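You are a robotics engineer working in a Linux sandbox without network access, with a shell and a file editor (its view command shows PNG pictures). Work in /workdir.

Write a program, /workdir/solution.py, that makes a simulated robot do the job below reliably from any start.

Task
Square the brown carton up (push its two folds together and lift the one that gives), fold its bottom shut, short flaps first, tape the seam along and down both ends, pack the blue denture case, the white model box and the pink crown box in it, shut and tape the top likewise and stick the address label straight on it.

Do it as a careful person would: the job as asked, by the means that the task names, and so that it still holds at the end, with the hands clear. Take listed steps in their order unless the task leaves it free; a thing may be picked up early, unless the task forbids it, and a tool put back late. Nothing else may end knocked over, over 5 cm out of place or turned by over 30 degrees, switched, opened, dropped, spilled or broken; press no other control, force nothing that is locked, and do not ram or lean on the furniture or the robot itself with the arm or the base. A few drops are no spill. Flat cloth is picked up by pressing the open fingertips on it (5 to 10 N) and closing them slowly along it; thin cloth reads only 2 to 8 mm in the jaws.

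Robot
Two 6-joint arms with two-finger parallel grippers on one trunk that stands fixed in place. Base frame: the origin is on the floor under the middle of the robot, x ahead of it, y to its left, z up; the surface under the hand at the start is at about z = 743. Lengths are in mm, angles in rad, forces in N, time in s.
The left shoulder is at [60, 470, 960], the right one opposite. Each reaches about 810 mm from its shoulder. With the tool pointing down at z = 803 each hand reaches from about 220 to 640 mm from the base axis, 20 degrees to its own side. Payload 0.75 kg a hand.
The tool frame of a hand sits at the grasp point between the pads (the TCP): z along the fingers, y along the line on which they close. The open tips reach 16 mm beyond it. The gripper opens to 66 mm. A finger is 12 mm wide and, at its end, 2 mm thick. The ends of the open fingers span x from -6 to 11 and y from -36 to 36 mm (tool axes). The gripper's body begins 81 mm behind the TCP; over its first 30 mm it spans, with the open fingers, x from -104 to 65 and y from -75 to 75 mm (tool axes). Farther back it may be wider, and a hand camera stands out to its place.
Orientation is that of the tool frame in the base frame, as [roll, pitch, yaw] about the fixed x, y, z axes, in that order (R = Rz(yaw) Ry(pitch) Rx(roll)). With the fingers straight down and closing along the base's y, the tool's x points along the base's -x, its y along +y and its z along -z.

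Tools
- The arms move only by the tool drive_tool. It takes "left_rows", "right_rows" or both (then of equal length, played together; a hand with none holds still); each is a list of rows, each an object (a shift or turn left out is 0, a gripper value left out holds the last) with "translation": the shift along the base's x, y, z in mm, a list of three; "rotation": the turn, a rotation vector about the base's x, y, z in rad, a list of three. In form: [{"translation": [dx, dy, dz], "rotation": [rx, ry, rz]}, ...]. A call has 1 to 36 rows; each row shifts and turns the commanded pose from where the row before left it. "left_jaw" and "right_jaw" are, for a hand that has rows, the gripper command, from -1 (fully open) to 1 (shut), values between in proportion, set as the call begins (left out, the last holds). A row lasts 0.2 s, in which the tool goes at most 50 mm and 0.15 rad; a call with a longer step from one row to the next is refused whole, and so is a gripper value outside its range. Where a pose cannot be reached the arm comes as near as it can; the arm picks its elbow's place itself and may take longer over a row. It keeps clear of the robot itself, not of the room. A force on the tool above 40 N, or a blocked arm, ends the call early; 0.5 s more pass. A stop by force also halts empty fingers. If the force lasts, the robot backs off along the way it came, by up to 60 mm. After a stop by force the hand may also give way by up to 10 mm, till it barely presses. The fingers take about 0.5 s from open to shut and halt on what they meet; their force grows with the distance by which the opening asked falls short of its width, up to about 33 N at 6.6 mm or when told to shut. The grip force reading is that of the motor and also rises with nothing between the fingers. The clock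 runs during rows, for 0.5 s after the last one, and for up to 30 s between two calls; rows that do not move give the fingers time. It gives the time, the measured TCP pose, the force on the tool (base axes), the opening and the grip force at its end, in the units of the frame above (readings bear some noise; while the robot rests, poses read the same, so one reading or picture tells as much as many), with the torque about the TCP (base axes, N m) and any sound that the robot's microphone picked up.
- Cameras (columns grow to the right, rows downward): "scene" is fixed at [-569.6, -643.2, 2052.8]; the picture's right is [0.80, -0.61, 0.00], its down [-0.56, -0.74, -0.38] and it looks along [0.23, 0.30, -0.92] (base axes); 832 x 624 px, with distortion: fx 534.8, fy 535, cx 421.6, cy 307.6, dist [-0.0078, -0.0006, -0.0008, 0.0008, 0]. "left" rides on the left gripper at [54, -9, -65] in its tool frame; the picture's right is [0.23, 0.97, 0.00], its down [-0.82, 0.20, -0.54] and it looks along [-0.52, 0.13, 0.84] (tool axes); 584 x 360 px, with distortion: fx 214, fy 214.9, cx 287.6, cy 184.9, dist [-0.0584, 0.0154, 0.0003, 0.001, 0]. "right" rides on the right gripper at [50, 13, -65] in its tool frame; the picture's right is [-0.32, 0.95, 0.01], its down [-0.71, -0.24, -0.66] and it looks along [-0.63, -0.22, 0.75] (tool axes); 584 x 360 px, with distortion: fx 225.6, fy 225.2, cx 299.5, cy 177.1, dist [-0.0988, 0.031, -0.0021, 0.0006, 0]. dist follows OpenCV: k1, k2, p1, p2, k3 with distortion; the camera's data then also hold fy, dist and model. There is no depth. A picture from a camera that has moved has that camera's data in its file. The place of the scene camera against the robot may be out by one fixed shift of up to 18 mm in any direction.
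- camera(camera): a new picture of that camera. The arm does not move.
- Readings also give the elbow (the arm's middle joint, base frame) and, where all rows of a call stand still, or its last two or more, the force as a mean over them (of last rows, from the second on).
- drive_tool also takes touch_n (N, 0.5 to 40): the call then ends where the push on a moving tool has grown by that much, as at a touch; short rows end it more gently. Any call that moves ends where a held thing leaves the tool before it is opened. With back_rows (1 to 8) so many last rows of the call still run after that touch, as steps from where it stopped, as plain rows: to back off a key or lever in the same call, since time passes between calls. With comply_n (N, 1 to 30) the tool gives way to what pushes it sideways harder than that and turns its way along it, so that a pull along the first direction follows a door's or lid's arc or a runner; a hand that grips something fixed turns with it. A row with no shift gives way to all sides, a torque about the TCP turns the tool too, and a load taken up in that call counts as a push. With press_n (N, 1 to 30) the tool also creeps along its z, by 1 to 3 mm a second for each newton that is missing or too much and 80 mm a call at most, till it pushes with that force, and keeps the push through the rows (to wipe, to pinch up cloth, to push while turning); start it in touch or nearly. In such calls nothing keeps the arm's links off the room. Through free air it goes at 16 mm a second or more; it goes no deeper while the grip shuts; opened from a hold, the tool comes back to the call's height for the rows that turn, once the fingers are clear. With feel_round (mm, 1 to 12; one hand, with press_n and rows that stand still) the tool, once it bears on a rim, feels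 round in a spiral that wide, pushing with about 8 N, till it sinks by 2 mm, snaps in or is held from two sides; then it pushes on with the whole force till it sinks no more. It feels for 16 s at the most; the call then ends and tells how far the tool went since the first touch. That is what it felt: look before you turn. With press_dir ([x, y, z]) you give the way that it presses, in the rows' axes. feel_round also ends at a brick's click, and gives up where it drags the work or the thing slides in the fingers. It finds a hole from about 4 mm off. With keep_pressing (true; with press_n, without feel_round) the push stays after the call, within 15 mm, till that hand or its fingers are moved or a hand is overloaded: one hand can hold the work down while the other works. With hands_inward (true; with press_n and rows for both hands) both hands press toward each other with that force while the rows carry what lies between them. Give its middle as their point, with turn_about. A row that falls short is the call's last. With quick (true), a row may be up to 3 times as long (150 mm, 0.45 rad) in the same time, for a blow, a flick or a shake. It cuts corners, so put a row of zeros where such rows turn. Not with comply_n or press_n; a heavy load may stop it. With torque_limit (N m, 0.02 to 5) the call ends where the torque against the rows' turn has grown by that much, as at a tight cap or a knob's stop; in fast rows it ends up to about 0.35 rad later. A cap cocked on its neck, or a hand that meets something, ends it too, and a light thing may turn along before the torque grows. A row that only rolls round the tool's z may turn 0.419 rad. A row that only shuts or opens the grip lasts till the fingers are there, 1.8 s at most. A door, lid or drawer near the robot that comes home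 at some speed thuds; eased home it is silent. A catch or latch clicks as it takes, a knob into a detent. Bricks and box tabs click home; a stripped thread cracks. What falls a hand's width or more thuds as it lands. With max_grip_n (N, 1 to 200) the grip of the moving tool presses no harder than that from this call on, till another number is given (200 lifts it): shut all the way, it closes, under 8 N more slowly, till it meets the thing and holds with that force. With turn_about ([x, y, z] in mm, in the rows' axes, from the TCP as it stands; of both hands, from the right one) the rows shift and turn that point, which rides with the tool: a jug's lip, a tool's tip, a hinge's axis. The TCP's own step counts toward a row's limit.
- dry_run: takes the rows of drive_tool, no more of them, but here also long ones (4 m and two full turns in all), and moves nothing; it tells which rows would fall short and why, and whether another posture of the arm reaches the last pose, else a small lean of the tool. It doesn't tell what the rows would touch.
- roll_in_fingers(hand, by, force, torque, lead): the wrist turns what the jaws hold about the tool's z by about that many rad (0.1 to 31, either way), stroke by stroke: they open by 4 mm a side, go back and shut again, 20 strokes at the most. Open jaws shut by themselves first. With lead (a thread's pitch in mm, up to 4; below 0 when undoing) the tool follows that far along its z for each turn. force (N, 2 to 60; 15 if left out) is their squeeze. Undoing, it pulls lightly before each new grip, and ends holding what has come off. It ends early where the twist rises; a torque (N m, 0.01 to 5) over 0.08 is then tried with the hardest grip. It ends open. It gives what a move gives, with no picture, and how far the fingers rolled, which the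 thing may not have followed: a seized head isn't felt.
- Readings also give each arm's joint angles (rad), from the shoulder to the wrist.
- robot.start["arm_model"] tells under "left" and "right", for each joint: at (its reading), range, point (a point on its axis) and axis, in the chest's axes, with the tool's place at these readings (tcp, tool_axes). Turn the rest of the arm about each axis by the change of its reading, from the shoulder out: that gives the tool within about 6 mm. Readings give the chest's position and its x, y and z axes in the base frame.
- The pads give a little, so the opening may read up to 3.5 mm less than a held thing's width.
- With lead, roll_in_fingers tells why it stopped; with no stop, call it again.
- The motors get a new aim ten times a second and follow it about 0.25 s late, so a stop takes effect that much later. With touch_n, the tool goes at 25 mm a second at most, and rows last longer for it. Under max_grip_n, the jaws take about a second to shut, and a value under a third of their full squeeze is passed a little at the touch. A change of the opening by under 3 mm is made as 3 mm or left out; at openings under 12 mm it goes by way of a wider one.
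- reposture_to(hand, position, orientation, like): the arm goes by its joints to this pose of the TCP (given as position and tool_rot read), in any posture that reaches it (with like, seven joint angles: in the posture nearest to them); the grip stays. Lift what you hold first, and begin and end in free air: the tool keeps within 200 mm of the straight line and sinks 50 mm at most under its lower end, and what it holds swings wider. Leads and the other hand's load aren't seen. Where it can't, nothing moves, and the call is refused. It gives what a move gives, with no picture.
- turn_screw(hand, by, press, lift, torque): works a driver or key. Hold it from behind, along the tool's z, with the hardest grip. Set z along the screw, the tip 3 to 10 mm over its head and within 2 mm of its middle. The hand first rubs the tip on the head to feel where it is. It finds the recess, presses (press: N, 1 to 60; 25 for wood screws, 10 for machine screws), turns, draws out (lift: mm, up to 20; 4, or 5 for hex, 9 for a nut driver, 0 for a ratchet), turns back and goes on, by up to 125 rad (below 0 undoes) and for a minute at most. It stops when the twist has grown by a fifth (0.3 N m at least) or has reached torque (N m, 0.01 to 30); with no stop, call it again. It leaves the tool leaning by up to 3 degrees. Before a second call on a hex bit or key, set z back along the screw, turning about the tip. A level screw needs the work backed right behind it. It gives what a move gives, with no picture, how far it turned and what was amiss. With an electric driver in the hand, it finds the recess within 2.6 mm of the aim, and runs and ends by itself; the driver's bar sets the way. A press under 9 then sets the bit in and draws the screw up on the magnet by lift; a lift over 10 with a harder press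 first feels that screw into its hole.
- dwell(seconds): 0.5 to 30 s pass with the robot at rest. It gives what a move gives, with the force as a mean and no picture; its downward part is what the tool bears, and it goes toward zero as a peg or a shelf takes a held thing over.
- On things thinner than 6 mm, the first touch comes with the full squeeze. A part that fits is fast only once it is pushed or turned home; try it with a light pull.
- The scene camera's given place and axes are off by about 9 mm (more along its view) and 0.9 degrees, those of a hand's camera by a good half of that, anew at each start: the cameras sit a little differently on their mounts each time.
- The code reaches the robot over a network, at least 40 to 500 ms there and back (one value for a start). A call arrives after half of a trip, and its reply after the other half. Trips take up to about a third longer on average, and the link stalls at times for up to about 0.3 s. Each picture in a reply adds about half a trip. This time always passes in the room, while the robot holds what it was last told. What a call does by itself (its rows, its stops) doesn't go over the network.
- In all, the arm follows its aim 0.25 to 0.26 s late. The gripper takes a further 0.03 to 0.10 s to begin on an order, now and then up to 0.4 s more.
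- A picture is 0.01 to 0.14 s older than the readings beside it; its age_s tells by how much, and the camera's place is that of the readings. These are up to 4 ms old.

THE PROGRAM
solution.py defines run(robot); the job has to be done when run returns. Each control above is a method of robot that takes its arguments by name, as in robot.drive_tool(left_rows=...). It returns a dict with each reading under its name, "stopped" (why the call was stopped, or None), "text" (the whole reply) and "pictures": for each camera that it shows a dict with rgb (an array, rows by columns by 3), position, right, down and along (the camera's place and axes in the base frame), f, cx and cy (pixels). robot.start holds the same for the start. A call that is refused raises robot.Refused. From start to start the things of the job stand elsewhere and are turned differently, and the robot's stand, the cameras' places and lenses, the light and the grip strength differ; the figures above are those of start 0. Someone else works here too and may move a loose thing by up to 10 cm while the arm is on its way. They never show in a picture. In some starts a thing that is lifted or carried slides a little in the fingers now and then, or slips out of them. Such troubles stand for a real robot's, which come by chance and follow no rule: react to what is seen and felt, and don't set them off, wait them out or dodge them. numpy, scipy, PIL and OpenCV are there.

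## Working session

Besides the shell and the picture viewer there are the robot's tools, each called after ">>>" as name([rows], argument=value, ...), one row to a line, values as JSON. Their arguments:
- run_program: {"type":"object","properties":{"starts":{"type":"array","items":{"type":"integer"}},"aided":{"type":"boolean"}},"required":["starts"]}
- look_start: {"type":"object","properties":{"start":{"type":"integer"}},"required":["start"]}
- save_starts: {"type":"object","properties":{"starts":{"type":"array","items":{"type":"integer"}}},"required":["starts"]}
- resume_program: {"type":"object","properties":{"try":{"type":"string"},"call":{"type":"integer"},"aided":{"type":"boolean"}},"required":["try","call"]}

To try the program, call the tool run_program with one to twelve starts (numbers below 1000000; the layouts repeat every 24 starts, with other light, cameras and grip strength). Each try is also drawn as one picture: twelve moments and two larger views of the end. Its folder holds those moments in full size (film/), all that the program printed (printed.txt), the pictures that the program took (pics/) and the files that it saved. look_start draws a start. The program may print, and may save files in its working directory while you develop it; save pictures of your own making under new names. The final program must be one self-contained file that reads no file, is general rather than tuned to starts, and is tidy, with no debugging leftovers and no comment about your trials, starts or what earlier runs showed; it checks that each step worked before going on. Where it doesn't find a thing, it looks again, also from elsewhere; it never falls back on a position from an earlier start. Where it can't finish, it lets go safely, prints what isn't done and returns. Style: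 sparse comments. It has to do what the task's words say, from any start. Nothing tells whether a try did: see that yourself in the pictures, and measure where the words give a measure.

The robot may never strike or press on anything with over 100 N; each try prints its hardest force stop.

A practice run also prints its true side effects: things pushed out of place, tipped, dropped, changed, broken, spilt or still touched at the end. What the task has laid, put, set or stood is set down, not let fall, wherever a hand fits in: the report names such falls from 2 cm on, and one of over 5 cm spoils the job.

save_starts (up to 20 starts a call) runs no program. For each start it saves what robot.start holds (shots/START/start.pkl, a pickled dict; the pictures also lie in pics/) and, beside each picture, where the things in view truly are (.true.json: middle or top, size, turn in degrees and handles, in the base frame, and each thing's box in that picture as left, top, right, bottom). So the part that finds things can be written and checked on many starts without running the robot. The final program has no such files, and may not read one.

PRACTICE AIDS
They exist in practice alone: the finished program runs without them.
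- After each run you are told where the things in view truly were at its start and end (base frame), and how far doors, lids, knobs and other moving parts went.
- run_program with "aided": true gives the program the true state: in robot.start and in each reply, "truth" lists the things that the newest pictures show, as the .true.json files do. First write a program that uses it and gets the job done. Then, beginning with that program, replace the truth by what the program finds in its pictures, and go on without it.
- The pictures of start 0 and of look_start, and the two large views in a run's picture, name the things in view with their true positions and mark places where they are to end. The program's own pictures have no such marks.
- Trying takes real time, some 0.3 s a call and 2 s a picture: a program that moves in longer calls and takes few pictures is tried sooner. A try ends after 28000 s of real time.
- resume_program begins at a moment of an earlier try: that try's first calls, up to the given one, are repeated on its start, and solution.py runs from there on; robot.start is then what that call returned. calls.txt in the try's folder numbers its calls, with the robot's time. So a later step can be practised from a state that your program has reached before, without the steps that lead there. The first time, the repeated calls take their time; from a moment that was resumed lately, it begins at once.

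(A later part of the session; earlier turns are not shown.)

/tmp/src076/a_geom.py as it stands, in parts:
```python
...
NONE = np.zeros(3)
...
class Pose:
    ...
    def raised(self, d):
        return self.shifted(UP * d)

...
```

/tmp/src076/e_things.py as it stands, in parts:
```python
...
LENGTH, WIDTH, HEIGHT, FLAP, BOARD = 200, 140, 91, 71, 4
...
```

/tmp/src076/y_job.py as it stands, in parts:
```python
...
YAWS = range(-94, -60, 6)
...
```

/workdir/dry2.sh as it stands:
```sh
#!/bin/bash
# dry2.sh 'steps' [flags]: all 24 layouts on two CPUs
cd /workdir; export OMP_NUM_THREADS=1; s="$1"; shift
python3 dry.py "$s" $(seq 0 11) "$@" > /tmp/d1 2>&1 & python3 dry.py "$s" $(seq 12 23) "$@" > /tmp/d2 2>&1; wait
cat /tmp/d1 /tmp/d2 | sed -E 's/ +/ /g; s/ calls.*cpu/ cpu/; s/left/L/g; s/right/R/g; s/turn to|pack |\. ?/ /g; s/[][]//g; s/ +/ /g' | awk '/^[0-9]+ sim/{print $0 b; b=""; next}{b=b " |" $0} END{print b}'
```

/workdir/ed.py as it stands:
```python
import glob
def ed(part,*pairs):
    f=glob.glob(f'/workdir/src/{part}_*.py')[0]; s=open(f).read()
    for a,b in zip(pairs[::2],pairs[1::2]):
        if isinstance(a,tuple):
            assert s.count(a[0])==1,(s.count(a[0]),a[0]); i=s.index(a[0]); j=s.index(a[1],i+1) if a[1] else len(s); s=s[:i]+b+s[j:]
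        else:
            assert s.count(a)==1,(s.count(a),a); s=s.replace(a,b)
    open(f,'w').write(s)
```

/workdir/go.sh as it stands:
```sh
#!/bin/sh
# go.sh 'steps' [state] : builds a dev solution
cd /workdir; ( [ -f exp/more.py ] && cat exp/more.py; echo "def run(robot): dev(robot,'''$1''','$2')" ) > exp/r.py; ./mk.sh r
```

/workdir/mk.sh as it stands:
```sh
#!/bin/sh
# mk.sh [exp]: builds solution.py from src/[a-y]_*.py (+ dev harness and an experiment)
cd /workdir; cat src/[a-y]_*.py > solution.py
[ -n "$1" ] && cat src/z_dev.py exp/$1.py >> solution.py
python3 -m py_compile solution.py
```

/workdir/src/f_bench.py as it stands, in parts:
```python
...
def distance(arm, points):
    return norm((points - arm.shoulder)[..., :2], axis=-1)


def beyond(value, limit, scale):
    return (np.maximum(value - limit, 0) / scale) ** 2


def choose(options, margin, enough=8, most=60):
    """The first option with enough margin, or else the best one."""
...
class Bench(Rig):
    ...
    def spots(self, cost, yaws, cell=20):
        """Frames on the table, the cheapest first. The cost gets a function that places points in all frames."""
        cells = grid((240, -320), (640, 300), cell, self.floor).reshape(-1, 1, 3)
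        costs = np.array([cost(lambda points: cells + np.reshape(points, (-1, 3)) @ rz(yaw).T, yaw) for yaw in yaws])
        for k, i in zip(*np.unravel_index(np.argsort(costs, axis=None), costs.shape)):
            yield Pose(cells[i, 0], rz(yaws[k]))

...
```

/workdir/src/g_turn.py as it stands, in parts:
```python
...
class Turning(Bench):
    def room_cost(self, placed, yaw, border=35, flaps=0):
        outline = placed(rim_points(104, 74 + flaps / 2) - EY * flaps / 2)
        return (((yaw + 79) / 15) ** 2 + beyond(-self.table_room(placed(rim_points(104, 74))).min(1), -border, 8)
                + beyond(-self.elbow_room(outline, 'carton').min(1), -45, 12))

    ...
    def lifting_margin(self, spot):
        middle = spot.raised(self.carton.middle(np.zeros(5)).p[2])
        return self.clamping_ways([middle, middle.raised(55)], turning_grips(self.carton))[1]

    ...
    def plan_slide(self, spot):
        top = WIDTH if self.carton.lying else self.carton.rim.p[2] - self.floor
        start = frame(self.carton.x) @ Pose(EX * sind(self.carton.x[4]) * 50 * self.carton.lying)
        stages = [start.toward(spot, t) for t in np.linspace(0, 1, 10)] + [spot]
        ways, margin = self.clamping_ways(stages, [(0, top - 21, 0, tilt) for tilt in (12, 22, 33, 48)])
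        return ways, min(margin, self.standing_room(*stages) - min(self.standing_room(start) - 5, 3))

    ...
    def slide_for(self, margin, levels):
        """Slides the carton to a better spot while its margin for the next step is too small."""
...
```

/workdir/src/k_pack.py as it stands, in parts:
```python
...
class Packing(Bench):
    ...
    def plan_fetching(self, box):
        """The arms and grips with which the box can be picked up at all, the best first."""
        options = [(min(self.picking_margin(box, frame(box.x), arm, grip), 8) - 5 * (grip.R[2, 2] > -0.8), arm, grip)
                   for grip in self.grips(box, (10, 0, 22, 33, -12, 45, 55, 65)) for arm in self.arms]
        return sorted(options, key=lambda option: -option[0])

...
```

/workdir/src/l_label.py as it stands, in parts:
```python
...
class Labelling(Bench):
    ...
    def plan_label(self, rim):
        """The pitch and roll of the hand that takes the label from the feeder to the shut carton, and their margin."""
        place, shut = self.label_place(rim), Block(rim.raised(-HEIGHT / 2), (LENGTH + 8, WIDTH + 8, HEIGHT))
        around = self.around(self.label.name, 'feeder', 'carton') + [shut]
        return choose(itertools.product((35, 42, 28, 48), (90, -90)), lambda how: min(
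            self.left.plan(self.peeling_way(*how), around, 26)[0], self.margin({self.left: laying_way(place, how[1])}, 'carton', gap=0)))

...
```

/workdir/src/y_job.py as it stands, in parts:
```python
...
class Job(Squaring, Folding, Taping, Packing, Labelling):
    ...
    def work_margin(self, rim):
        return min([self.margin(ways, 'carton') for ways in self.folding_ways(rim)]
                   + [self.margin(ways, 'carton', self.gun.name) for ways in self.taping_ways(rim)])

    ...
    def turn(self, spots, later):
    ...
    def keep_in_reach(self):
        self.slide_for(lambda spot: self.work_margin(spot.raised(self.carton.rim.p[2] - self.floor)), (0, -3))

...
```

```bash
cd /workdir && export OMP_NUM_THREADS=1 && python3 - <<'E'
from ed import ed
ed('g',('YAWS = ','\n\n\nclass Turning'),'YAWS = range(-94, -60, 6)',
('    def work_spots','    def standing_room'),'''    def turning_spots(self, **room):
        return self.spots(lambda placed, yaw: self.room_cost(placed, yaw, 10, **room)
                          + beyond(distance(self.left, placed(NONE)[:, 0]), 640, 60)
                          + beyond(distance(self.right, placed(NONE)[:, 0]), 490, 35), YAWS)

    def work_spots(self):
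        """Spots around the one at which the two arms have the most play for folding and taping."""
        return self.spots(lambda placed, yaw: self.room_cost(placed, yaw, 30) + ((yaw + 84) / 5) ** 2
                          + ((distance(self.left, placed(NONE)[:, 0]) - 678) / 22) ** 2
                          + ((distance(self.right, placed(NONE)[:, 0]) - 475) / 25) ** 2, range(-95, -74, 4))

''',"    def slide_for(self, margin, levels)","    def slide_for(self, spots, margin, levels)","choose(self.work_spots(border=15), lambda s: min(margin(s), 4 * self.plan_slide(s)[1]), enough + 6)","choose(spots(), lambda s: min(margin(s), 4 * self.plan_slide(s)[1]), 18)")
ed('k','        options = self.plan_fetching(box)\n','        options = sorted(self.plan_fetching(box), key=lambda option: (option[1] is not taker) - option[0])\n')
ed('y','self.slide_for(self.lifting_margin, (0, -5))','self.slide_for(self.turning_spots, lambda spot: 3 * self.lifting_margin(spot), (0, -15))',
 "self.turn(self.work_spots, lambda spot: self.work_margin(spot.raised(HEIGHT + FLAP)))","self.turn(self.work_spots, lambda spot: self.work_margin(spot.raised(HEIGHT + FLAP)) / 2)",
 "self.work_spots(border=10, flaps=45)","self.turning_spots(flaps=45)",
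 ('    def make_closable','    def finish'),'''    def keep_in_reach(self):
        """Slides the carton to where both hands can fold, tape and label it."""
        def margin(spot):
            rim = spot.raised(self.carton.rim.p[2] - self.floor)
            return min(self.work_margin(rim), 2 * self.plan_label(rim)[1] + 2 if self.packed else 99)
        self.slide_for(self.work_spots, margin, (6, 2, 0))

''',"job.stand_on_top, job.fold_flaps","job.stand_on_top, job.keep_in_reach, job.fold_flaps","job.make_closable","job.keep_in_reach",
 "lambda spot: 10)","lambda spot: wanted[0].distance(spot.p) - 70)")
E
echo "survey clear_space square stand_on_top keep_in_reach fold_flaps keep_in_reach tape lay_on_side stand_upright pack keep_in_reach fold_flaps keep_in_reach tape stick_label" > ALL
./dry2.sh "$(cut -d' ' -f2- ALL) finish" -p | sed -E 's/\| label[^|]*//; s/sim.* cpu//; s/\| (blue|white|pink) [LR][^|]*//g' | cut -c1-330
```

```text
0  9 1 | 380 -160 -87 3 | 360 -180 -82 17 | 380 -200 -82 9 | relay white L 10 290 5 30 | slide 380 -120 -83 0 26 
1  7 3 | 360 -120 -83 8 | 360 -160 -88 12 | 380 -200 -82 10 | slide 380 -120 -83 2 23 
2  11 0 | 400 -120 -83 10 | 380 -100 -76 9 | 380 -200 -82 10 | relay blue L 10 315 5 11 | relay white L 10 315 5 10 | relay pink L 22 315 5 14 | slide 400 -120 -83 -101 25 
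3  20 2 | 380 -120 -83 11 | 360 -120 -94 2 | 360 -140 -94 7 | relay blue L 10 340 80 15 | relay white L 10 340 80 10 | relay pink L 10 315 80 16 | slide 380 -120 -83 -9 19 
4  11 2 | 420 -140 -83 11 | 420 -140 -82 8 | 420 -180 -94 7 | relay blue L 10 365 30 12 | relay white L 10 365 30 22 | relay pink L 22 340 30 16 | slide 420 -120 -83 -108 33 
5  8 4 | 420 -140 -83 10 | 420 -120 -88 13 | 420 -240 -82 10 | relay blue L 10 365 5 29 | relay white L 10 365 5 34 | relay pink L 33 365 5 16 | slide 440 -120 -79 -203 23 
6  12 3 | relay blue L 33 515 30 7 | 340 -140 -83 12 | 340 -180 -82 9 | 320 -160 -82 10 | relay blue L 22 290 55 16 | slide 380 -160 -87 -7 23 
7  17 2 | 380 -120 -83 11 | 400 -160 -76 7 | 320 -160 -94 4 | relay white L 10 340 55 9 | slide 380 -120 -83 -29 28 
8  16 4 | 380 -120 -83 13 | 400 -100 -70 2 | CL R room 2 at 16  | 400 0 -94 5 | slide 360 -140 -87 -136 18 
9  9 7 | 400 -140 -83 14 | 380 -120 -88 13 | 360 -180 -94 10 | relay white L 10 340 30 12 | relay blue L 45 340 30 8 | relay pink L 10 340 30 10 | slide 400 -120 -83 4 29 
10  7 7 | 400 -120 -83 11 | 380 -100 -76 9 | 400 0 -82 10 | slide 400 -80 -75 -340 14 
11  12 0 | 320 -140 -87 11 | 340 -200 -88 7 | 400 -240 -82 10 | slide 380 -160 -87 -125 22 
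12  14 1 | 380 -160 -83 12 | 360 -220 -82 6 | 380 -220 -70 8 | relay white L 10 340 5 18 | slide 380 -180 -87 -267 19 
13  9 3 | 380 -120 -83 11 | 380 -120 -82 8 | 320 -140 -82 9 | relay blue L 10 290 55 13 | relay white L 65 290 55 11 | slide 380 -120 -83 -1 22 
14  15 9 | 400 -120 -83 10 | 360 -140 -82 10 | 360 -140 -82 10 | relay blue L 10 290 55 13 | relay white L 12 290 55 17 | slide 420 -120 -75 -2 17 
15  7 2 | 380 -100 -79 11 | 360 -60 -88 11 | 400 20 -82 10 | slide 380 -100 -83 -339 27 
16  9 1 | 400 -160 -83 8 | 400 -200 -82 8 | 380 -220 -82 9 | slide 380 -120 -87 -117 21 
17  11 5 | 380 -140 -83 14 | 380 -140 -88 9 | 340 -200 -94 8 | relay blue L 10 340 5 21 | relay white L 10 315 30 31 
18  6 1 | 380 -120 -83 10 | 360 -80 -76 10 | 300 -60 -94 10 | slide 380 -120 -83 -339 23 
19  8 8 | 400 -120 -83 9 | 380 -120 -76 13 | 400 -220 -82 10 | relay blue L 12 315 5 29 | relay white L 10 315 5 34 | relay pink L 10 315 5 16 | slide 400 -120 -83 -118 28 
20  8 7 | 380 -160 -83 13 | 380 -180 -82 9 | 380 -200 -82 10 | relay blue L 10 265 30 21 | slide 380 -120 -83 2 22 
21  9 1 | 380 -100 -79 9 | 380 -60 -94 6 | 380 0 -94 9 | slide 380 -100 -83 -134 26 
22  14 6 | 380 -100 -79 8 | 360 -40 -94 4 | 400 20 -70 -4 | CL L room 47 at 3 ('blue ', -4, '13/17'), ('white', -1, '13/17') | slide 380 -80 -83 -107 14 
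23  9 3 | 400 -120 -83 8 | 400 -120 -82 9 | 400 -220 -82 10 | relay blue L 10 340 5 29 | relay white L 10 340 5 24 | relay pink L 22 340 5 9 | slide 420 -120 -87 -120 18 
```

```bash
cd /workdir && mv exp/more.py exp/more_old.py && ./go.sh "$(cat ALL) finish" && rm -rf /tmp/src080 && cp -r src /tmp/src080
```

```text
(no output)
```

>>> run_program(starts=[0,5,6,8,10,11,16,18,19,20,21,23], aided=true)

```text
start 0: the program ran to its end; ended at 1825 s after 928 calls; force stops 0; side effects: none; picture: runs/080_start0/film.png
truly, at the start (base frame, mm): brown carton middle [358.0, -178.0, 745.0], turned -73.0 degrees; blue denture case middle [456.0, 15.0, 762.0], turned -166.0 degrees; brown carton inside top [320.0, -190.0, 817.0], turned -73.0 degrees; white model box middle [444.0, 138.0, 767.0], turned 128.0 degrees; pink crown box middle [596.0, -65.0, 756.0], turned -136.0 degrees; address label middle [598.0, 67.0, 819.0], turned -82.0 degrees; brown carton back wall middle [400.0, -312.0, 754.0], turned to 178.0 degrees (shut 90.0, open 0.0); brown carton back top flap middle [477.0, -288.0, 754.0], turned to 0.0 degrees (shut 90.0, open 0.0); brown carton back bottom flap middle [322.0, -336.0, 754.0], turned to 0.0 degrees (shut 90.0, open 0.0); new pink lower denture middle [413.0, 259.0, 753.0], turned -132.0 degrees; brown carton front top flap middle [436.0, -154.0, 745.0], turned to 0.0 degrees (shut 90.0, open 0.0); brown carton left top flap middle [423.0, -126.0, 751.0], turned to 0.0 degrees (shut 90.0, open 0.0); brown carton left wall middle [349.0, -149.0, 751.0], turned to 2.0 degrees (shut 90.0, open 0.0); red tape gun middle [528.0, -452.0, 772.0], turned 18.0 degrees; brown carton front bottom flap middle [281.0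, -202.0, 745.0], turned to 0.0 degrees (shut 90.0, open 0.0); brown carton left bottom flap middle [275.0, -172.0, 751.0], turned to 0.0 degrees (shut 90.0, open 0.0)
truly, at the end (base frame, mm): brown carton middle [451.0, -109.0, 791.0], turned -83.0 degrees; address label middle [404.0, -116.0, 838.0], turned -172.0 degrees; blue upper cast middle [443.0, 429.0, 836.0], turned -91.0 degrees; brass thumb nut middle [498.0, 478.0, 859.0], turned -91.0 degrees; articulator top plate middle [465.0, 429.0, 854.0], turned -91.0 degrees; pink upper denture middle [438.0, 429.0, 811.0], turned -91.0 degrees; brass thumb nut middle [497.0, 379.0, 859.0], turned -91.0 degrees; cracked brown lower denture middle [438.0, 429.0, 792.0], turned -91.0 degrees; blue felt cone middle [315.0, -619.0, 760.0], turned 55.0 degrees; black brush wheel middle [372.0, -594.0, 749.0], turned 143.0 degrees; articulator frame middle [455.0, 429.0, 803.0], turned -91.0 degrees; white felt cone middle [372.0, -662.0, 767.0], turned 87.0 degrees; grey felt cone middle [334.0, -707.0, 763.0], turned 102.0 degrees; red tape gun middle [525.0, -456.0, 772.0], turned 19.0 degrees; brown carton right top flap middle [388.0, -185.0, 833.0], turned to 89.9 degrees (shut 90.0, open 0.0); brown carton right wall middle [393.0, -220.0, 791.0], turned to 89.4 degrees (shut 90.0, open 0.0)
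truly, parts that move: brown carton back wall turns from 90 (shut) to 0 (open) degrees: 178 at the start, 45 to 178 on the way, 90.6 at the end; brown carton back top flap turns from 90 (shut) to 0 (open) degrees: 0 at the start, -1.5 to 90.2 on the way, 90.2 at the end; brown carton back bottom flap turns from 90 (shut) to 0 (open) degrees: 0 at the start, -0.4 to 90.4 on the way, 90 at the end; brown carton front top flap turns from 90 (shut) to 0 (open) degrees: 0 at the start, -1.5 to 90.4 on the way, 90.3 at the end; brown carton left top flap turns from 90 (shut) to 0 (open) degrees: 0 at the start, 0 to 94.5 on the way, 89.9 at the end; brown carton left wall turns from 90 (shut) to 0 (open) degrees: 2 at the start, 2 to 135 on the way, 89.4 at the end; brown carton front bottom flap turns from 90 (shut) to 0 (open) degrees: 0 at the start, 0 to 90.3 on the way, 90 at the end; brown carton left bottom flap turns from 90 (shut) to 0 (open) degrees: 0 at the start, 0 to 105.4 on the way, 89.7 at the end

start 5: the program ran to its end; ended at 1072 s after 586 calls; force stops 0; side effects: wj case on the floor; picture: runs/080_start5/film.png
truly, at the start (base frame, mm): brown carton middle [443.0, -34.0, 748.0], turned -87.0 degrees; blue denture case middle [515.0, 136.0, 766.0], turned -106.0 degrees; brown carton inside top [403.0, -36.0, 819.0], turned -87.0 degrees; white model box middle [394.0, 172.0, 771.0], turned -88.0 degrees; pink crown box middle [593.0, 104.0, 759.0], turned -155.0 degrees; address label middle [688.0, 146.0, 821.0], turned -74.0 degrees; new pink lower denture middle [555.0, 370.0, 756.0], turned -56.0 degrees; brown carton left wall middle [441.0, -4.0, 754.0], turned to 2.0 degrees (shut 90.0, open 0.0); brown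 carton left bottom flap middle [364.0, -8.0, 754.0], turned to 0.0 degrees (shut 90.0, open 0.0); brown carton left top flap middle [519.0, 0.0, 754.0], turned to 0.0 degrees (shut 90.0, open 0.0); brass thumb nut middle [630.0, 479.0, 860.0], turned -104.0 degrees; brown carton front bottom flap middle [362.0, -38.0, 748.0], turned to 0.0 degrees (shut 90.0, open 0.0); brown carton back bottom flap middle [369.0, -178.0, 757.0], turned to 0.0 degrees (shut 90.0, open 0.0); label feeder middle [713.0, 153.0, 783.0], turned -74.0 degrees; brown carton front top flap middle [524.0, -30.0, 748.0], turned to 0.0 degrees (shut 90.0, open 0.0); brown carton right bottom flap middle [374.0, -207.0, 750.0], turned to -0.0 degrees (shut 90.0, open 0.0)
truly, at the end (base frame, mm): brown carton middle [491.0, -227.0, 793.0], turned -82.0 degrees; white model box middle [394.0, 172.0, 771.0], turned -88.0 degrees; pink crown box middle [593.0, 104.0, 759.0], turned -155.0 degrees; address label middle [688.0, 146.0, 821.0], turned -74.0 degrees; brown carton right top flap middle [435.0, -338.0, 871.0], turned to 0.0 degrees (shut 90.0, open 0.0); white felt cone middle [403.0, -551.0, 770.0], turned 63.0 degrees; blue felt cone middle [457.0, -442.0, 762.0], turned 84.0 degrees; brown carton right wall middle [435.0, -338.0, 793.0], turned to 89.6 degrees (shut 90.0, open 0.0); grey felt cone middle [470.0, -561.0, 766.0], turned 51.0 degrees; brown carton back top flap middle [350.0, -247.0, 875.0], turned to 1.0 degrees (shut 90.0, open 0.0); black brush wheel middle [523.0, -480.0, 752.0], turned 114.0 degrees; yellow mop wheel middle [526.0, -552.0, 752.0], turned 99.0 degrees; brown carton front top flap middle [491.0, -227.0, 875.0], turned to 0.1 degrees (shut 90.0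, open 0.0); brown carton back wall middle [349.0, -247.0, 793.0], turned to 90.4 degrees (shut 90.0, open 0.0); red tape gun middle [566.0, -338.0, 775.0], turned 16.0 degrees; brown carton back bottom flap middle [385.0, -242.0, 748.0], turned to 90.2 degrees (shut 90.0, open 0.0)
truly, parts that move: brown carton left wall turns from 90 (shut) to 0 (open) degrees: 2 at the start, 2 to 135 on the way, 89.6 at the end; brown carton left bottom flap turns from 90 (shut) to 0 (open) degrees: 0 at the start, 0 to 110.5 on the way, 89.9 at the end; brown carton left top flap turns from 90 (shut) to 0 (open) degrees: 0 at the start, 0 to 0 on the way, -0 at the end; brown carton front bottom flap turns from 90 (shut) to 0 (open) degrees: 0 at the start, 0 to 90.3 on the way, 90.2 at the end; brown carton back bottom flap turns from 90 (shut) to 0 (open) degrees: 0 at the start, 0 to 90.3 on the way, 90.2 at the end; brown carton front top flap turns from 90 (shut) to 0 (open) degrees: 0 at the start, -0.9 to 2.4 on the way, 0.1 at the end; brown carton right bottom flap turns from 90 (shut) to 0 (open) degrees: -0 at the start, -0 to 104.4 on the way, 89.9 at the end; brown carton back wall turns from 90 (shut) to 0 (open) degrees: 178 at the start, 45 to 178 on the way, 90.4 at the end
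586 FAILED pack the blue denture case is not to be seen ['pack:2107', 'recover:2082', 'search:1244', 'locate:1235']

start 6: the program ran to its end; ended at 1143 s after 602 calls; force stops 1, the hardest at 50 N; side effects: none; picture: runs/080_start6/film.png
truly, at the start (base frame, mm): brown carton middle [317.0, -238.0, 742.0], turned -106.0 degrees; blue denture case middle [317.0, -43.0, 761.0], turned 133.0 degrees; brown carton inside top [279.0, -227.0, 814.0], turned -106.0 degrees; white model box middle [461.0, -47.0, 762.0], turned -129.0 degrees; pink crown box middle [449.0, 49.0, 752.0], turned -76.0 degrees; address label middle [586.0, -42.0, 816.0], turned -101.0 degrees; brown carton back top flap middle [356.0, -395.0, 751.0], turned to 0.0 degrees (shut 90.0, open 0.0); brown carton front top flap middle [395.0, -261.0, 742.0], turned to 0.0 degrees (shut 90.0, open 0.0); brown carton left top flap middle [400.0, -231.0, 748.0], turned to 0.0 degrees (shut 90.0, open 0.0); red tape gun middle [430.0, -560.0, 769.0], turned -1.0 degrees; brown carton back wall middle [278.0, -372.0, 751.0], turned to 178.0 degrees (shut 90.0, open 0.0); brown carton left wall middle [325.0, -209.0, 748.0], turned to 2.0 degrees (shut 90.0, open 0.0); carton leaflet middle [754.0, -383.0, 873.0], turned -99.0 degrees; brown carton back bottom flap middle [200.0, -350.0, 751.0], turned to 0.0 degrees (shut 90.0, open 0.0); brown carton front bottom flap middle [239.0, -215.0, 742.0], turned to 0.0 degrees (shut 90.0, open 0.0); brown carton left bottom flap middle [251.0, -187.0, 748.0], turned to 0.0 degrees (shut 90.0, open 0.0)
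truly, at the end (base frame, mm): brown carton middle [266.0, -151.0, 857.0], turned -87.0 degrees; blue denture case middle [511.0, 35.0, 761.0], turned 102.0 degrees; brown carton inside top [338.0, -147.0, 896.0], turned -87.0 degrees; white model box middle [462.0, -44.0, 762.0], turned -130.0 degrees; pink crown box middle [449.0, 49.0, 752.0], turned -76.0 degrees; address label middle [586.0, -42.0, 816.0], turned -101.0 degrees; brown carton left bottom flap middle [334.0, -81.0, 899.0], turned to 90.0 degrees (shut 90.0, open 0.0); brown carton right bottom flap middle [342.0, -213.0, 899.0], turned to 90.0 degrees (shut 90.0, open 0.0); brown carton front bottom flap middle [302.0, -149.0, 902.0], turned to 90.3 degrees (shut 90.0, open 0.0); brown carton left wall middle [332.0, -45.0, 857.0], turned to 89.9 degrees (shut 90.0, open 0.0); brown carton back bottom flap middle [374.0, -145.0, 902.0], turned to 90.3 degrees (shut 90.0, open 0.0); brown carton right wall middle [344.0, -248.0, 857.0], turned to 89.9 degrees (shut 90.0, open 0.0); brown carton back wall middle [410.0, -143.0, 857.0], turned to 90.1 degrees (shut 90.0, open 0.0); brown carton left top flap middle [332.0, -45.0, 779.0], turned to -0.0 degrees (shut 90.0, open 0.0); brown carton right top flap middle [344.0, -248.0, 779.0], turned to -0.0 degrees (shut 90.0, open 0.0); brown carton front top flap middle [266.0, -151.0, 776.0], turned to 0.2 degrees (shut 90.0, open 0.0)
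truly, parts that move: brown carton back top flap turns from 90 (shut) to 0 (open) degrees: 0 at the start, -2.1 to 3.8 on the way, 1.1 at the end; brown carton front top flap turns from 90 (shut) to 0 (open) degrees: 0 at the start, -1.7 to 3.3 on the way, 0.2 at the end; brown carton left top flap turns from 90 (shut) to 0 (open) degrees: 0 at the start, 0 to 0 on the way, -0 at the end; brown carton back wall turns from 90 (shut) to 0 (open) degrees: 178 at the start, 45 to 178 on the way, 90.1 at the end; brown carton left wall turns from 90 (shut) to 0 (open) degrees: 2 at the start, 2 to 135 on the way, 89.9 at the end; brown carton back bottom flap turns from 90 (shut) to 0 (open) degrees: 0 at the start, 0 to 90.4 on the way, 90.3 at the end; brown carton front bottom flap turns from 90 (shut) to 0 (open) degrees: 0 at the start, -0.4 to 90.3 on the way, 90.3 at the end; brown carton left bottom flap turns from 90 (shut) to 0 (open) degrees: 0 at the start, 0 to 117 on the way, 90 at the end
602 FAILED lay_on_side the carton does not turn over ['lay_on_side:2254', 'turn:2248']

start 8: the program ran to its end; ended at 2111 s after 966 calls; force stops 0; side effects: none; picture: runs/080_start8/film.png
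truly, at the start (base frame, mm): brown carton middle [405.0, -24.0, 736.0], turned -99.0 degrees; blue denture case middle [485.0, 178.0, 755.0], turned 63.0 degrees; brown carton inside top [366.0, -18.0, 808.0], turned -99.0 degrees; white model box middle [387.0, 190.0, 758.0], turned 83.0 degrees; pink crown box middle [571.0, -89.0, 747.0], turned -140.0 degrees; address label middle [641.0, 130.0, 810.0], turned -93.0 degrees; brown carton back bottom flap middle [303.0, -149.0, 745.0], turned to 0.0 degrees (shut 90.0, open 0.0); brown carton back wall middle [383.0, -162.0, 745.0], turned to 178.0 degrees (shut 90.0, open 0.0); brown carton right bottom flap middle [302.0, -180.0, 739.0], turned to -0.0 degrees (shut 90.0, open 0.0); brown carton front bottom flap middle [324.0, -11.0, 736.0], turned to 0.0 degrees (shut 90.0, open 0.0); brown carton left bottom flap middle [333.0, 18.0, 743.0], turned to 0.0 degrees (shut 90.0, open 0.0); brown carton left wall middle [409.0, 6.0, 743.0], turned to 2.0 degrees (shut 90.0, open 0.0); brown carton back top flap middle [464.0, -174.0, 745.0], turned to 0.0 degrees (shut 90.0, open 0.0); brown carton front top flap middle [485.0, -36.0, 736.0], turned to 0.0 degrees (shut 90.0, open 0.0); brown carton left top flap middle [486.0, -6.0, 743.0], turned to 0.0 degrees (shut 90.0, open 0.0); new pink lower denture middle [558.0, 366.0, 744.0], turned -153.0 degrees
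truly, at the end (base frame, mm): brown carton middle [496.0, -148.0, 782.0], turned -78.0 degrees; address label middle [449.0, -160.0, 830.0], turned -167.0 degrees; white felt cone middle [254.0, -483.0, 759.0], turned 63.0 degrees; black brush wheel middle [344.0, -467.0, 740.0], turned 117.0 degrees; blue felt cone middle [230.0, -425.0, 751.0], turned 40.0 degrees; yellow mop wheel middle [323.0, -553.0, 740.0], turned 64.0 degrees; grey felt cone middle [207.0, -591.0, 755.0], turned 42.0 degrees; red tape gun middle [407.0, -349.0, 763.0], turned 20.0 degrees; brown carton right top flap middle [439.0, -228.0, 824.0], turned to 90.0 degrees (shut 90.0, open 0.0); orange towel middle [335.0, -699.0, 756.0], its own corners [[294.0, -611.0, 787.0], [212.0, -717.0, 763.0], [436.0, -812.0, 769.0], [496.0, -674.0, 774.0]], 38% lying open; brown carton right wall middle [446.0, -263.0, 782.0], turned to 89.6 degrees (shut 90.0, open 0.0); steel tray middle [339.0, -700.0, 745.0], turned -100.0 degrees; brown carton back top flap middle [390.0, -171.0, 827.0], turned to 90.3 degrees (shut 90.0, open 0.0); blue upper cast middle [628.0, 502.0, 826.0], turned -60.0 degrees; pink upper denture middle [624.0, 499.0, 801.0], turned -60.0 degrees; brown carton back wall middle [355.0, -178.0, 782.0], turned to 90.4 degrees (shut 90.0, open 0.0)
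truly, parts that move: brown carton back bottom flap turns from 90 (shut) to 0 (open) degrees: 0 at the start, 0 to 90.3 on the way, 90 at the end; brown carton back wall turns from 90 (shut) to 0 (open) degrees: 178 at the start, 45 to 178 on the way, 90.4 at the end; brown carton right bottom flap turns from 90 (shut) to 0 (open) degrees: -0 at the start, -0 to 103 on the way, 89.7 at the end; brown carton front bottom flap turns from 90 (shut) to 0 (open) degrees: 0 at the start, 0 to 90.3 on the way, 90 at the end; brown carton left bottom flap turns from 90 (shut) to 0 (open) degrees: 0 at the start, 0 to 118.2 on the way, 89.7 at the end; brown carton left wall turns from 90 (shut) to 0 (open) degrees: 2 at the start, 2 to 135 on the way, 89.6 at the end; brown carton back top flap turns from 90 (shut) to 0 (open) degrees: 0 at the start, -1.8 to 90.3 on the way, 90.3 at the end; brown carton front top flap turns from 90 (shut) to 0 (open) degrees: 0 at the start, -0.4 to 90.4 on the way, 90.3 at the end

start 10: the program ran to its end; ended at 1788 s after 947 calls; force stops 0; side effects: wj gun is still touched; wj gun does not stay where it was left; picture: runs/080_start10/film.png
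truly, at the start (base frame, mm): brown carton middle [435.0, 3.0, 732.0], turned -58.0 degrees; blue denture case middle [470.0, 315.0, 748.0], turned 81.0 degrees; brown carton inside top [401.0, -18.0, 804.0], turned -58.0 degrees; white model box middle [346.0, 183.0, 752.0], turned 146.0 degrees; pink crown box middle [483.0, 221.0, 742.0], turned 80.0 degrees; address label middle [595.0, 197.0, 805.0], turned -59.0 degrees; brass thumb nut middle [484.0, 576.0, 852.0], turned -63.0 degrees; new pink lower denture middle [409.0, 446.0, 740.0], turned -110.0 degrees; articulator top plate middle [429.0, 607.0, 848.0], turned -63.0 degrees; blue upper cast middle [409.0, 597.0, 828.0], turned -63.0 degrees; pink upper denture middle [404.0, 594.0, 801.0], turned -63.0 degrees; brown carton left bottom flap middle [353.0, -12.0, 738.0], turned to 0.0 degrees (shut 90.0, open 0.0); brown carton front bottom flap middle [366.0, -40.0, 732.0], turned to 0.0 degrees (shut 90.0, open 0.0); cracked brown lower denture middle [404.0, 594.0, 782.0], turned -63.0 degrees; label feeder middle [618.0, 211.0, 768.0], turned -59.0 degrees; brass thumb nut middle [436.0, 669.0, 852.0], turned -63.0 degrees
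truly, at the end (base frame, mm): brown carton middle [483.0, -76.0, 778.0], turned -74.0 degrees; white model box middle [446.0, -130.0, 759.0], turned -162.0 degrees; address label middle [595.0, 197.0, 805.0], turned -59.0 degrees; red tape gun middle [463.0, -151.0, 1181.0], turned 51.0 degrees; brown carton front top flap middle [460.0, -82.0, 850.0], turned to 40.5 degrees (shut 90.0, open 0.0); brown carton left top flap middle [396.0, -32.0, 822.0], turned to 86.0 degrees (shut 90.0, open 0.0); brown carton back top flap middle [369.0, -109.0, 849.0], turned to 44.3 degrees (shut 90.0, open 0.0)
truly, parts that move: brown carton left bottom flap turns from 90 (shut) to 0 (open) degrees: 0 at the start, 0 to 101.2 on the way, 89.7 at the end; brown carton front bottom flap turns from 90 (shut) to 0 (open) degrees: 0 at the start, 0 to 90.3 on the way, 90 at the end; brown carton left wall turns from 90 (shut) to 0 (open) degrees: 2 at the start, 2 to 135 on the way, 89.6 at the end; brown carton left top flap turns from 90 (shut) to 0 (open) degrees: 0 at the start, -0.1 to 101.9 on the way, 86 at the end; brown carton front top flap turns from 90 (shut) to 0 (open) degrees: 0 at the start, -0.6 to 86.3 on the way, 40.5 at the end; brown carton back bottom flap turns from 90 (shut) to 0 (open) degrees: 0 at the start, 0 to 90.4 on the way, 90 at the end; brown carton back wall turns from 90 (shut) to 0 (open) degrees: 178 at the start, 45 to 178 on the way, 90.4 at the end; brown carton back top flap turns from 90 (shut) to 0 (open) degrees: 0 at the start, -2.2 to 90 on the way, 44.3 at the end
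947 FAILED tape the tape does not cover the seam ['tape:1881']

start 11: the program ran to its end; ended at 1995 s after 878 calls; force stops 0; side effects: none; picture: runs/080_start11/film.png
truly, at the start (base frame, mm): brown carton middle [361.0, -178.0, 747.0], turned -36.0 degrees; blue denture case middle [324.0, 50.0, 764.0], turned -115.0 degrees; brown carton inside top [338.0, -210.0, 819.0], turned -36.0 degrees; white model box middle [457.0, -37.0, 766.0], turned -96.0 degrees; pink crown box middle [394.0, 22.0, 757.0], turned -102.0 degrees; address label middle [596.0, -44.0, 820.0], turned -100.0 degrees; brown carton left bottom flap middle [291.0, -223.0, 753.0], turned to 0.0 degrees (shut 90.0, open 0.0); brown carton front bottom flap middle [313.0, -244.0, 747.0], turned to 0.0 degrees (shut 90.0, open 0.0); brown carton left wall middle [337.0, -161.0, 753.0], turned to 2.0 degrees (shut 90.0, open 0.0); brown carton back bottom flap middle [426.0, -326.0, 756.0], turned to 0.0 degrees (shut 90.0, open 0.0); brown carton back wall middle [474.0, -260.0, 756.0], turned to 178.0 degrees (shut 90.0, open 0.0); brown carton right bottom flap middle [453.0, -341.0, 749.0], turned to -0.0 degrees (shut 90.0, open 0.0); brown carton left top flap middle [382.0, -98.0, 753.0], turned to 0.0 degrees (shut 90.0, open 0.0); brown carton front top flap middle [409.0, -112.0, 747.0], turned to 0.0 degrees (shut 90.0, open 0.0); brown carton back top flap middle [522.0, -195.0, 756.0], turned to 0.0 degrees (shut 90.0, open 0.0); new pink lower denture middle [456.0, 187.0, 755.0], turned -84.0 degrees
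truly, at the end (base frame, mm): brown carton middle [449.0, -162.0, 792.0], turned -93.0 degrees; address label middle [401.0, -162.0, 840.0], turned 178.0 degrees; red tape gun middle [346.0, -524.0, 774.0], turned 1.0 degrees; brass thumb nut middle [549.0, 404.0, 860.0], turned -71.0 degrees; blue upper cast middle [514.0, 340.0, 838.0], turned -71.0 degrees; black brush wheel middle [257.0, -628.0, 751.0], turned 111.0 degrees; brown carton right top flap middle [373.0, -226.0, 834.0], turned to 89.9 degrees (shut 90.0, open 0.0); blue felt cone middle [194.0, -617.0, 761.0], turned 100.0 degrees; articulator top plate middle [534.0, 347.0, 856.0], turned -71.0 degrees; brown carton right wall middle [372.0, -261.0, 793.0], turned to 89.1 degrees (shut 90.0, open 0.0); brown carton back top flap middle [341.0, -159.0, 838.0], turned to 90.0 degrees (shut 90.0, open 0.0); brown carton front top flap middle [413.0, -161.0, 838.0], turned to 90.2 degrees (shut 90.0, open 0.0); white felt cone middle [191.0, -739.0, 769.0], turned 124.0 degrees; red scrap tray middle [566.0, 553.0, 756.0], turned -57.0 degrees; yellow mop wheel middle [251.0, -755.0, 751.0], turned 62.0 degrees; brown carton back wall middle [305.0, -157.0, 793.0], turned to 90.9 degrees (shut 90.0, open 0.0)
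truly, parts that move: brown carton left bottom flap turns from 90 (shut) to 0 (open) degrees: 0 at the start, 0 to 103.6 on the way, 89.7 at the end; brown carton front bottom flap turns from 90 (shut) to 0 (open) degrees: 0 at the start, 0 to 90 on the way, 90 at the end; brown carton left wall turns from 90 (shut) to 0 (open) degrees: 2 at the start, 2 to 135 on the way, 89.1 at the end; brown carton back bottom flap turns from 90 (shut) to 0 (open) degrees: 0 at the start, 0 to 90.4 on the way, 90 at the end; brown carton back wall turns from 90 (shut) to 0 (open) degrees: 178 at the start, 45 to 178 on the way, 90.9 at the end; brown carton right bottom flap turns from 90 (shut) to 0 (open) degrees: -0 at the start, -0 to 106.7 on the way, 89.7 at the end; brown carton left top flap turns from 90 (shut) to 0 (open) degrees: 0 at the start, 0 to 103.5 on the way, 89.9 at the end; brown carton front top flap turns from 90 (shut) to 0 (open) degrees: 0 at the start, -1.2 to 90.4 on the way, 90.2 at the end

start 16: the program ran to its end; ended at 371 s after 170 calls; force stops 1, the hardest at 40 N; side effects: wj carton is still touched; picture: runs/080_start16/film.png
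truly, at the start (base frame, mm): brown carton middle [393.0, -145.0, 749.0], turned -85.0 degrees; blue denture case middle [353.0, 67.0, 766.0], turned -87.0 degrees; brown carton inside top [354.0, -149.0, 821.0], turned -85.0 degrees; white model box middle [448.0, 70.0, 770.0], turned -159.0 degrees; pink crown box middle [371.0, -17.0, 760.0], turned 180.0 degrees; address label middle [628.0, 91.0, 823.0], turned -108.0 degrees; brown carton back bottom flap middle [324.0, -292.0, 758.0], turned to 0.0 degrees (shut 90.0, open 0.0); brown carton back wall middle [405.0, -285.0, 758.0], turned to 178.0 degrees (shut 90.0, open 0.0); brown carton front bottom flap middle [312.0, -152.0, 749.0], turned to 0.0 degrees (shut 90.0, open 0.0); brown carton left bottom flap middle [314.0, -122.0, 756.0], turned to 0.0 degrees (shut 90.0, open 0.0); brown carton left wall middle [391.0, -115.0, 756.0], turned to 2.0 degrees (shut 90.0, open 0.0); brown carton back top flap middle [486.0, -278.0, 758.0], turned to 0.0 degrees (shut 90.0, open 0.0); brown carton front top flap middle [475.0, -139.0, 749.0], turned to 0.0 degrees (shut 90.0, open 0.0); brown carton left top flap middle [468.0, -109.0, 756.0], turned to 0.0 degrees (shut 90.0, open 0.0); new pink lower denture middle [457.0, 289.0, 757.0], turned -136.0 degrees; brass thumb nut middle [505.0, 396.0, 864.0], turned -81.0 degrees
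truly, at the end (base frame, mm): brown carton middle [186.0, -166.0, 818.0], turned -88.0 degrees; blue denture case middle [353.0, 67.0, 766.0], turned -87.0 degrees; brown carton inside top [224.0, -169.0, 891.0], turned -88.0 degrees; white model box middle [448.0, 70.0, 770.0], turned -159.0 degrees; pink crown box middle [456.0, -11.0, 760.0], turned 179.0 degrees; address label middle [628.0, 91.0, 823.0], turned -108.0 degrees; brown carton back bottom flap middle [205.0, -294.0, 918.0], turned to 0.6 degrees (shut 90.0, open 0.0); brown carton right bottom flap middle [177.0, -333.0, 892.0], turned to -0.1 degrees (shut 90.0, open 0.0); brown carton back wall middle [250.0, -288.0, 851.0], turned to 151.1 degrees (shut 90.0, open 0.0); brown carton right wall middle [221.0, -328.0, 828.0], turned to 28.9 degrees (shut 90.0, open 0.0); brown carton left bottom flap middle [173.0, -132.0, 905.0], turned to 0.0 degrees (shut 90.0, open 0.0); brown carton left wall middle [216.0, -127.0, 841.0], turned to 28.9 degrees (shut 90.0, open 0.0); brown carton left top flap middle [259.0, -121.0, 777.0], turned to -0.0 degrees (shut 90.0, open 0.0); brown carton back top flap middle [295.0, -283.0, 783.0], turned to -0.0 degrees (shut 90.0, open 0.0); brown carton right top flap middle [264.0, -322.0, 764.0], turned to 0.9 degrees (shut 90.0, open 0.0); brown carton front bottom flap middle [141.0, -172.0, 886.0], turned to 0.0 degrees (shut 90.0, open 0.0)
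truly, parts that move: brown carton back bottom flap turns from 90 (shut) to 0 (open) degrees: 0 at the start, 0 to 0.6 on the way, 0.6 at the end; brown carton back wall turns from 90 (shut) to 0 (open) degrees: 178 at the start, 151.1 to 178 on the way, 151.1 at the end; brown carton front bottom flap turns from 90 (shut) to 0 (open) degrees: 0 at the start, 0 to 0.1 on the way, 0 at the end; brown carton left bottom flap turns from 90 (shut) to 0 (open) degrees: 0 at the start, 0 to 0 on the way, 0 at the end; brown carton left wall turns from 90 (shut) to 0 (open) degrees: 2 at the start, 2 to 28.9 on the way, 28.9 at the end; brown carton back top flap turns from 90 (shut) to 0 (open) degrees: 0 at the start, 0 to 0 on the way, -0 at the end; brown carton front top flap turns from 90 (shut) to 0 (open) degrees: 0 at the start, 0 to 1.2 on the way, 1.2 at the end; brown carton left top flap turns from 90 (shut) to 0 (open) degrees: 0 at the start, -0.1 to 0 on the way, -0 at the end
170 FAILED square the carton is not to be seen ['square:1502', 'locate_carton:1264', 'locate:1235']

start 18: the program ran to its end; ended at 1669 s after 874 calls; force stops 0; side effects: none; picture: runs/080_start18/film.png
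truly, at the start (base frame, mm): blue denture case middle [317.0, 208.0, 763.0], turned 6.0 degrees; brown carton inside top [294.0, -60.0, 817.0], turned -90.0 degrees; white model box middle [407.0, 152.0, 767.0], turned -106.0 degrees; pink crown box middle [550.0, 4.0, 756.0], turned -110.0 degrees; address label middle [624.0, 180.0, 818.0], turned -94.0 degrees; brass thumb nut middle [533.0, 484.0, 866.0], turned -92.0 degrees; new pink lower denture middle [457.0, 400.0, 753.0], turned -99.0 degrees; brown carton back wall middle [334.0, -200.0, 754.0], turned to 178.0 degrees (shut 90.0, open 0.0); brown carton left wall middle [334.0, -30.0, 751.0], turned to 2.0 degrees (shut 90.0, open 0.0); articulator top plate middle [500.0, 538.0, 861.0], turned -92.0 degrees; brown carton back bottom flap middle [253.0, -200.0, 754.0], turned to 0.0 degrees (shut 90.0, open 0.0); blue upper cast middle [477.0, 539.0, 842.0], turned -92.0 degrees; brown carton front bottom flap middle [253.0, -60.0, 745.0], turned to 0.0 degrees (shut 90.0, open 0.0); brown carton left bottom flap middle [257.0, -30.0, 751.0], turned to 0.0 degrees (shut 90.0, open 0.0); brown carton back top flap middle [415.0, -200.0, 754.0], turned to 0.0 degrees (shut 90.0, open 0.0); label feeder middle [650.0, 178.0, 781.0], turned -94.0 degrees
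truly, at the end (base frame, mm): brown carton middle [443.0, -121.0, 791.0], turned -89.0 degrees; address label middle [393.0, -121.0, 838.0], turned -180.0 degrees; blue upper cast middle [477.0, 539.0, 842.0], turned -92.0 degrees; white felt cone middle [264.0, -522.0, 767.0], turned 93.0 degrees; blue felt cone middle [272.0, -454.0, 759.0], turned 139.0 degrees; articulator top plate middle [500.0, 538.0, 861.0], turned -92.0 degrees; yellow mop wheel middle [323.0, -529.0, 749.0], turned 98.0 degrees; grey felt cone middle [291.0, -584.0, 763.0], turned 84.0 degrees; brass thumb nut middle [537.0, 589.0, 866.0], turned -92.0 degrees; black brush wheel middle [391.0, -474.0, 749.0], turned 124.0 degrees; new pink lower denture middle [457.0, 400.0, 753.0], turned -99.0 degrees; articulator frame middle [489.0, 539.0, 807.0], turned -92.0 degrees; red tape gun middle [483.0, -375.0, 772.0], turned 7.0 degrees; brown carton right top flap middle [372.0, -189.0, 832.0], turned to 89.9 degrees (shut 90.0, open 0.0); brown carton right wall middle [372.0, -225.0, 791.0], turned to 89.1 degrees (shut 90.0, open 0.0); orange towel middle [422.0, -706.0, 764.0], its own corners [[351.0, -641.0, 766.0], [313.0, -745.0, 799.0], [566.0, -793.0, 778.0], [537.0, -629.0, 750.0]], 36% lying open
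truly, parts that move: brown carton back wall turns from 90 (shut) to 0 (open) degrees: 178 at the start, 45 to 178 on the way, 90.9 at the end; brown carton left wall turns from 90 (shut) to 0 (open) degrees: 2 at the start, 2 to 135 on the way, 89.1 at the end; brown carton back bottom flap turns from 90 (shut) to 0 (open) degrees: 0 at the start, -0.3 to 90.4 on the way, 90 at the end; brown carton front bottom flap turns from 90 (shut) to 0 (open) degrees: 0 at the start, -0.2 to 90.3 on the way, 90 at the end; brown carton left bottom flap turns from 90 (shut) to 0 (open) degrees: 0 at the start, 0 to 100.7 on the way, 89.7 at the end; brown carton back top flap turns from 90 (shut) to 0 (open) degrees: 0 at the start, -2.3 to 90.2 on the way, 90.2 at the end; brown carton left top flap turns from 90 (shut) to 0 (open) degrees: 0 at the start, 0 to 100.5 on the way, 89.9 at the end; brown carton front top flap turns from 90 (shut) to 0 (open) degrees: 0 at the start, -0.9 to 90.4 on the way, 90.2 at the end

start 19: the program ran to its end; ended at 1815 s after 965 calls; force stops 0; side effects: none; picture: runs/080_start19/film.png
truly, at the start (base frame, mm): brown carton middle [418.0, -67.0, 744.0], turned -51.0 degrees; blue denture case middle [302.0, 126.0, 762.0], turned 101.0 degrees; brown carton inside top [387.0, -92.0, 816.0], turned -51.0 degrees; white model box middle [392.0, 160.0, 766.0], turned -10.0 degrees; pink crown box middle [489.0, 236.0, 755.0], turned 5.0 degrees; address label middle [649.0, 194.0, 818.0], turned -55.0 degrees; brown carton left bottom flap middle [339.0, -92.0, 750.0], turned to 0.0 degrees (shut 90.0, open 0.0); brown carton front bottom flap middle [355.0, -118.0, 744.0], turned to 0.0 degrees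 (shut 90.0, open 0.0); brown carton left wall middle [399.0, -43.0, 750.0], turned to 2.0 degrees (shut 90.0, open 0.0); brown carton left top flap middle [459.0, 5.0, 750.0], turned to 0.0 degrees (shut 90.0, open 0.0); brown carton front top flap middle [481.0, -16.0, 744.0], turned to 0.0 degrees (shut 90.0, open 0.0); brown carton back bottom flap middle [443.0, -227.0, 753.0], turned to 0.0 degrees (shut 90.0, open 0.0); brown carton back wall middle [506.0, -176.0, 753.0], turned to 178.0 degrees (shut 90.0, open 0.0); new pink lower denture middle [396.0, 347.0, 752.0], turned -132.0 degrees; brown carton right bottom flap middle [465.0, -248.0, 747.0], turned to -0.0 degrees (shut 90.0, open 0.0); brown carton right wall middle [525.0, -199.0, 747.0], turned to 2.0 degrees (shut 90.0, open 0.0)
truly, at the end (base frame, mm): brown carton middle [471.0, -129.0, 790.0], turned -90.0 degrees; address label middle [420.0, -132.0, 837.0], turned 179.0 degrees; blue upper cast middle [386.0, 521.0, 838.0], turned -73.0 degrees; articulator top plate middle [407.0, 527.0, 857.0], turned -72.0 degrees; brass thumb nut middle [455.0, 489.0, 861.0], turned -72.0 degrees; brass thumb nut middle [424.0, 586.0, 861.0], turned -72.0 degrees; pink upper denture middle [381.0, 519.0, 812.0], turned -72.0 degrees; cracked brown lower denture middle [381.0, 519.0, 793.0], turned -72.0 degrees; articulator frame middle [398.0, 524.0, 804.0], turned -72.0 degrees; blue felt cone middle [429.0, -498.0, 758.0], turned 63.0 degrees; white felt cone middle [435.0, -592.0, 766.0], turned 90.0 degrees; new pink lower denture middle [396.0, 347.0, 752.0], turned -132.0 degrees; black brush wheel middle [496.0, -483.0, 748.0], turned 98.0 degrees; grey felt cone middle [477.0, -617.0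, 762.0], turned 103.0 degrees; brown carton right top flap middle [400.0, -197.0, 832.0], turned to 90.0 degrees (shut 90.0, open 0.0); brown carton right wall middle [400.0, -232.0, 790.0], turned to 89.3 degrees (shut 90.0, open 0.0)
truly, parts that move: brown carton left bottom flap turns from 90 (shut) to 0 (open) degrees: 0 at the start, 0 to 102 on the way, 89.7 at the end; brown carton front bottom flap turns from 90 (shut) to 0 (open) degrees: 0 at the start, 0 to 90.3 on the way, 90 at the end; brown carton left wall turns from 90 (shut) to 0 (open) degrees: 2 at the start, 2 to 135 on the way, 89.3 at the end; brown carton left top flap turns from 90 (shut) to 0 (open) degrees: 0 at the start, 0 to 103 on the way, 90 at the end; brown carton front top flap turns from 90 (shut) to 0 (open) degrees: 0 at the start, -0.8 to 90.4 on the way, 90.3 at the end; brown carton back bottom flap turns from 90 (shut) to 0 (open) degrees: 0 at the start, -0.1 to 90.3 on the way, 90 at the end; brown carton back wall turns from 90 (shut) to 0 (open) degrees: 178 at the start, 45 to 178 on the way, 90.7 at the end; brown carton right bottom flap turns from 90 (shut) to 0 (open) degrees: -0 at the start, -0 to 103.5 on the way, 89.7 at the end

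start 20: the program ran to its end; ended at 2044 s after 1128 calls; force stops 0; side effects: none; picture: runs/080_start20/film.png
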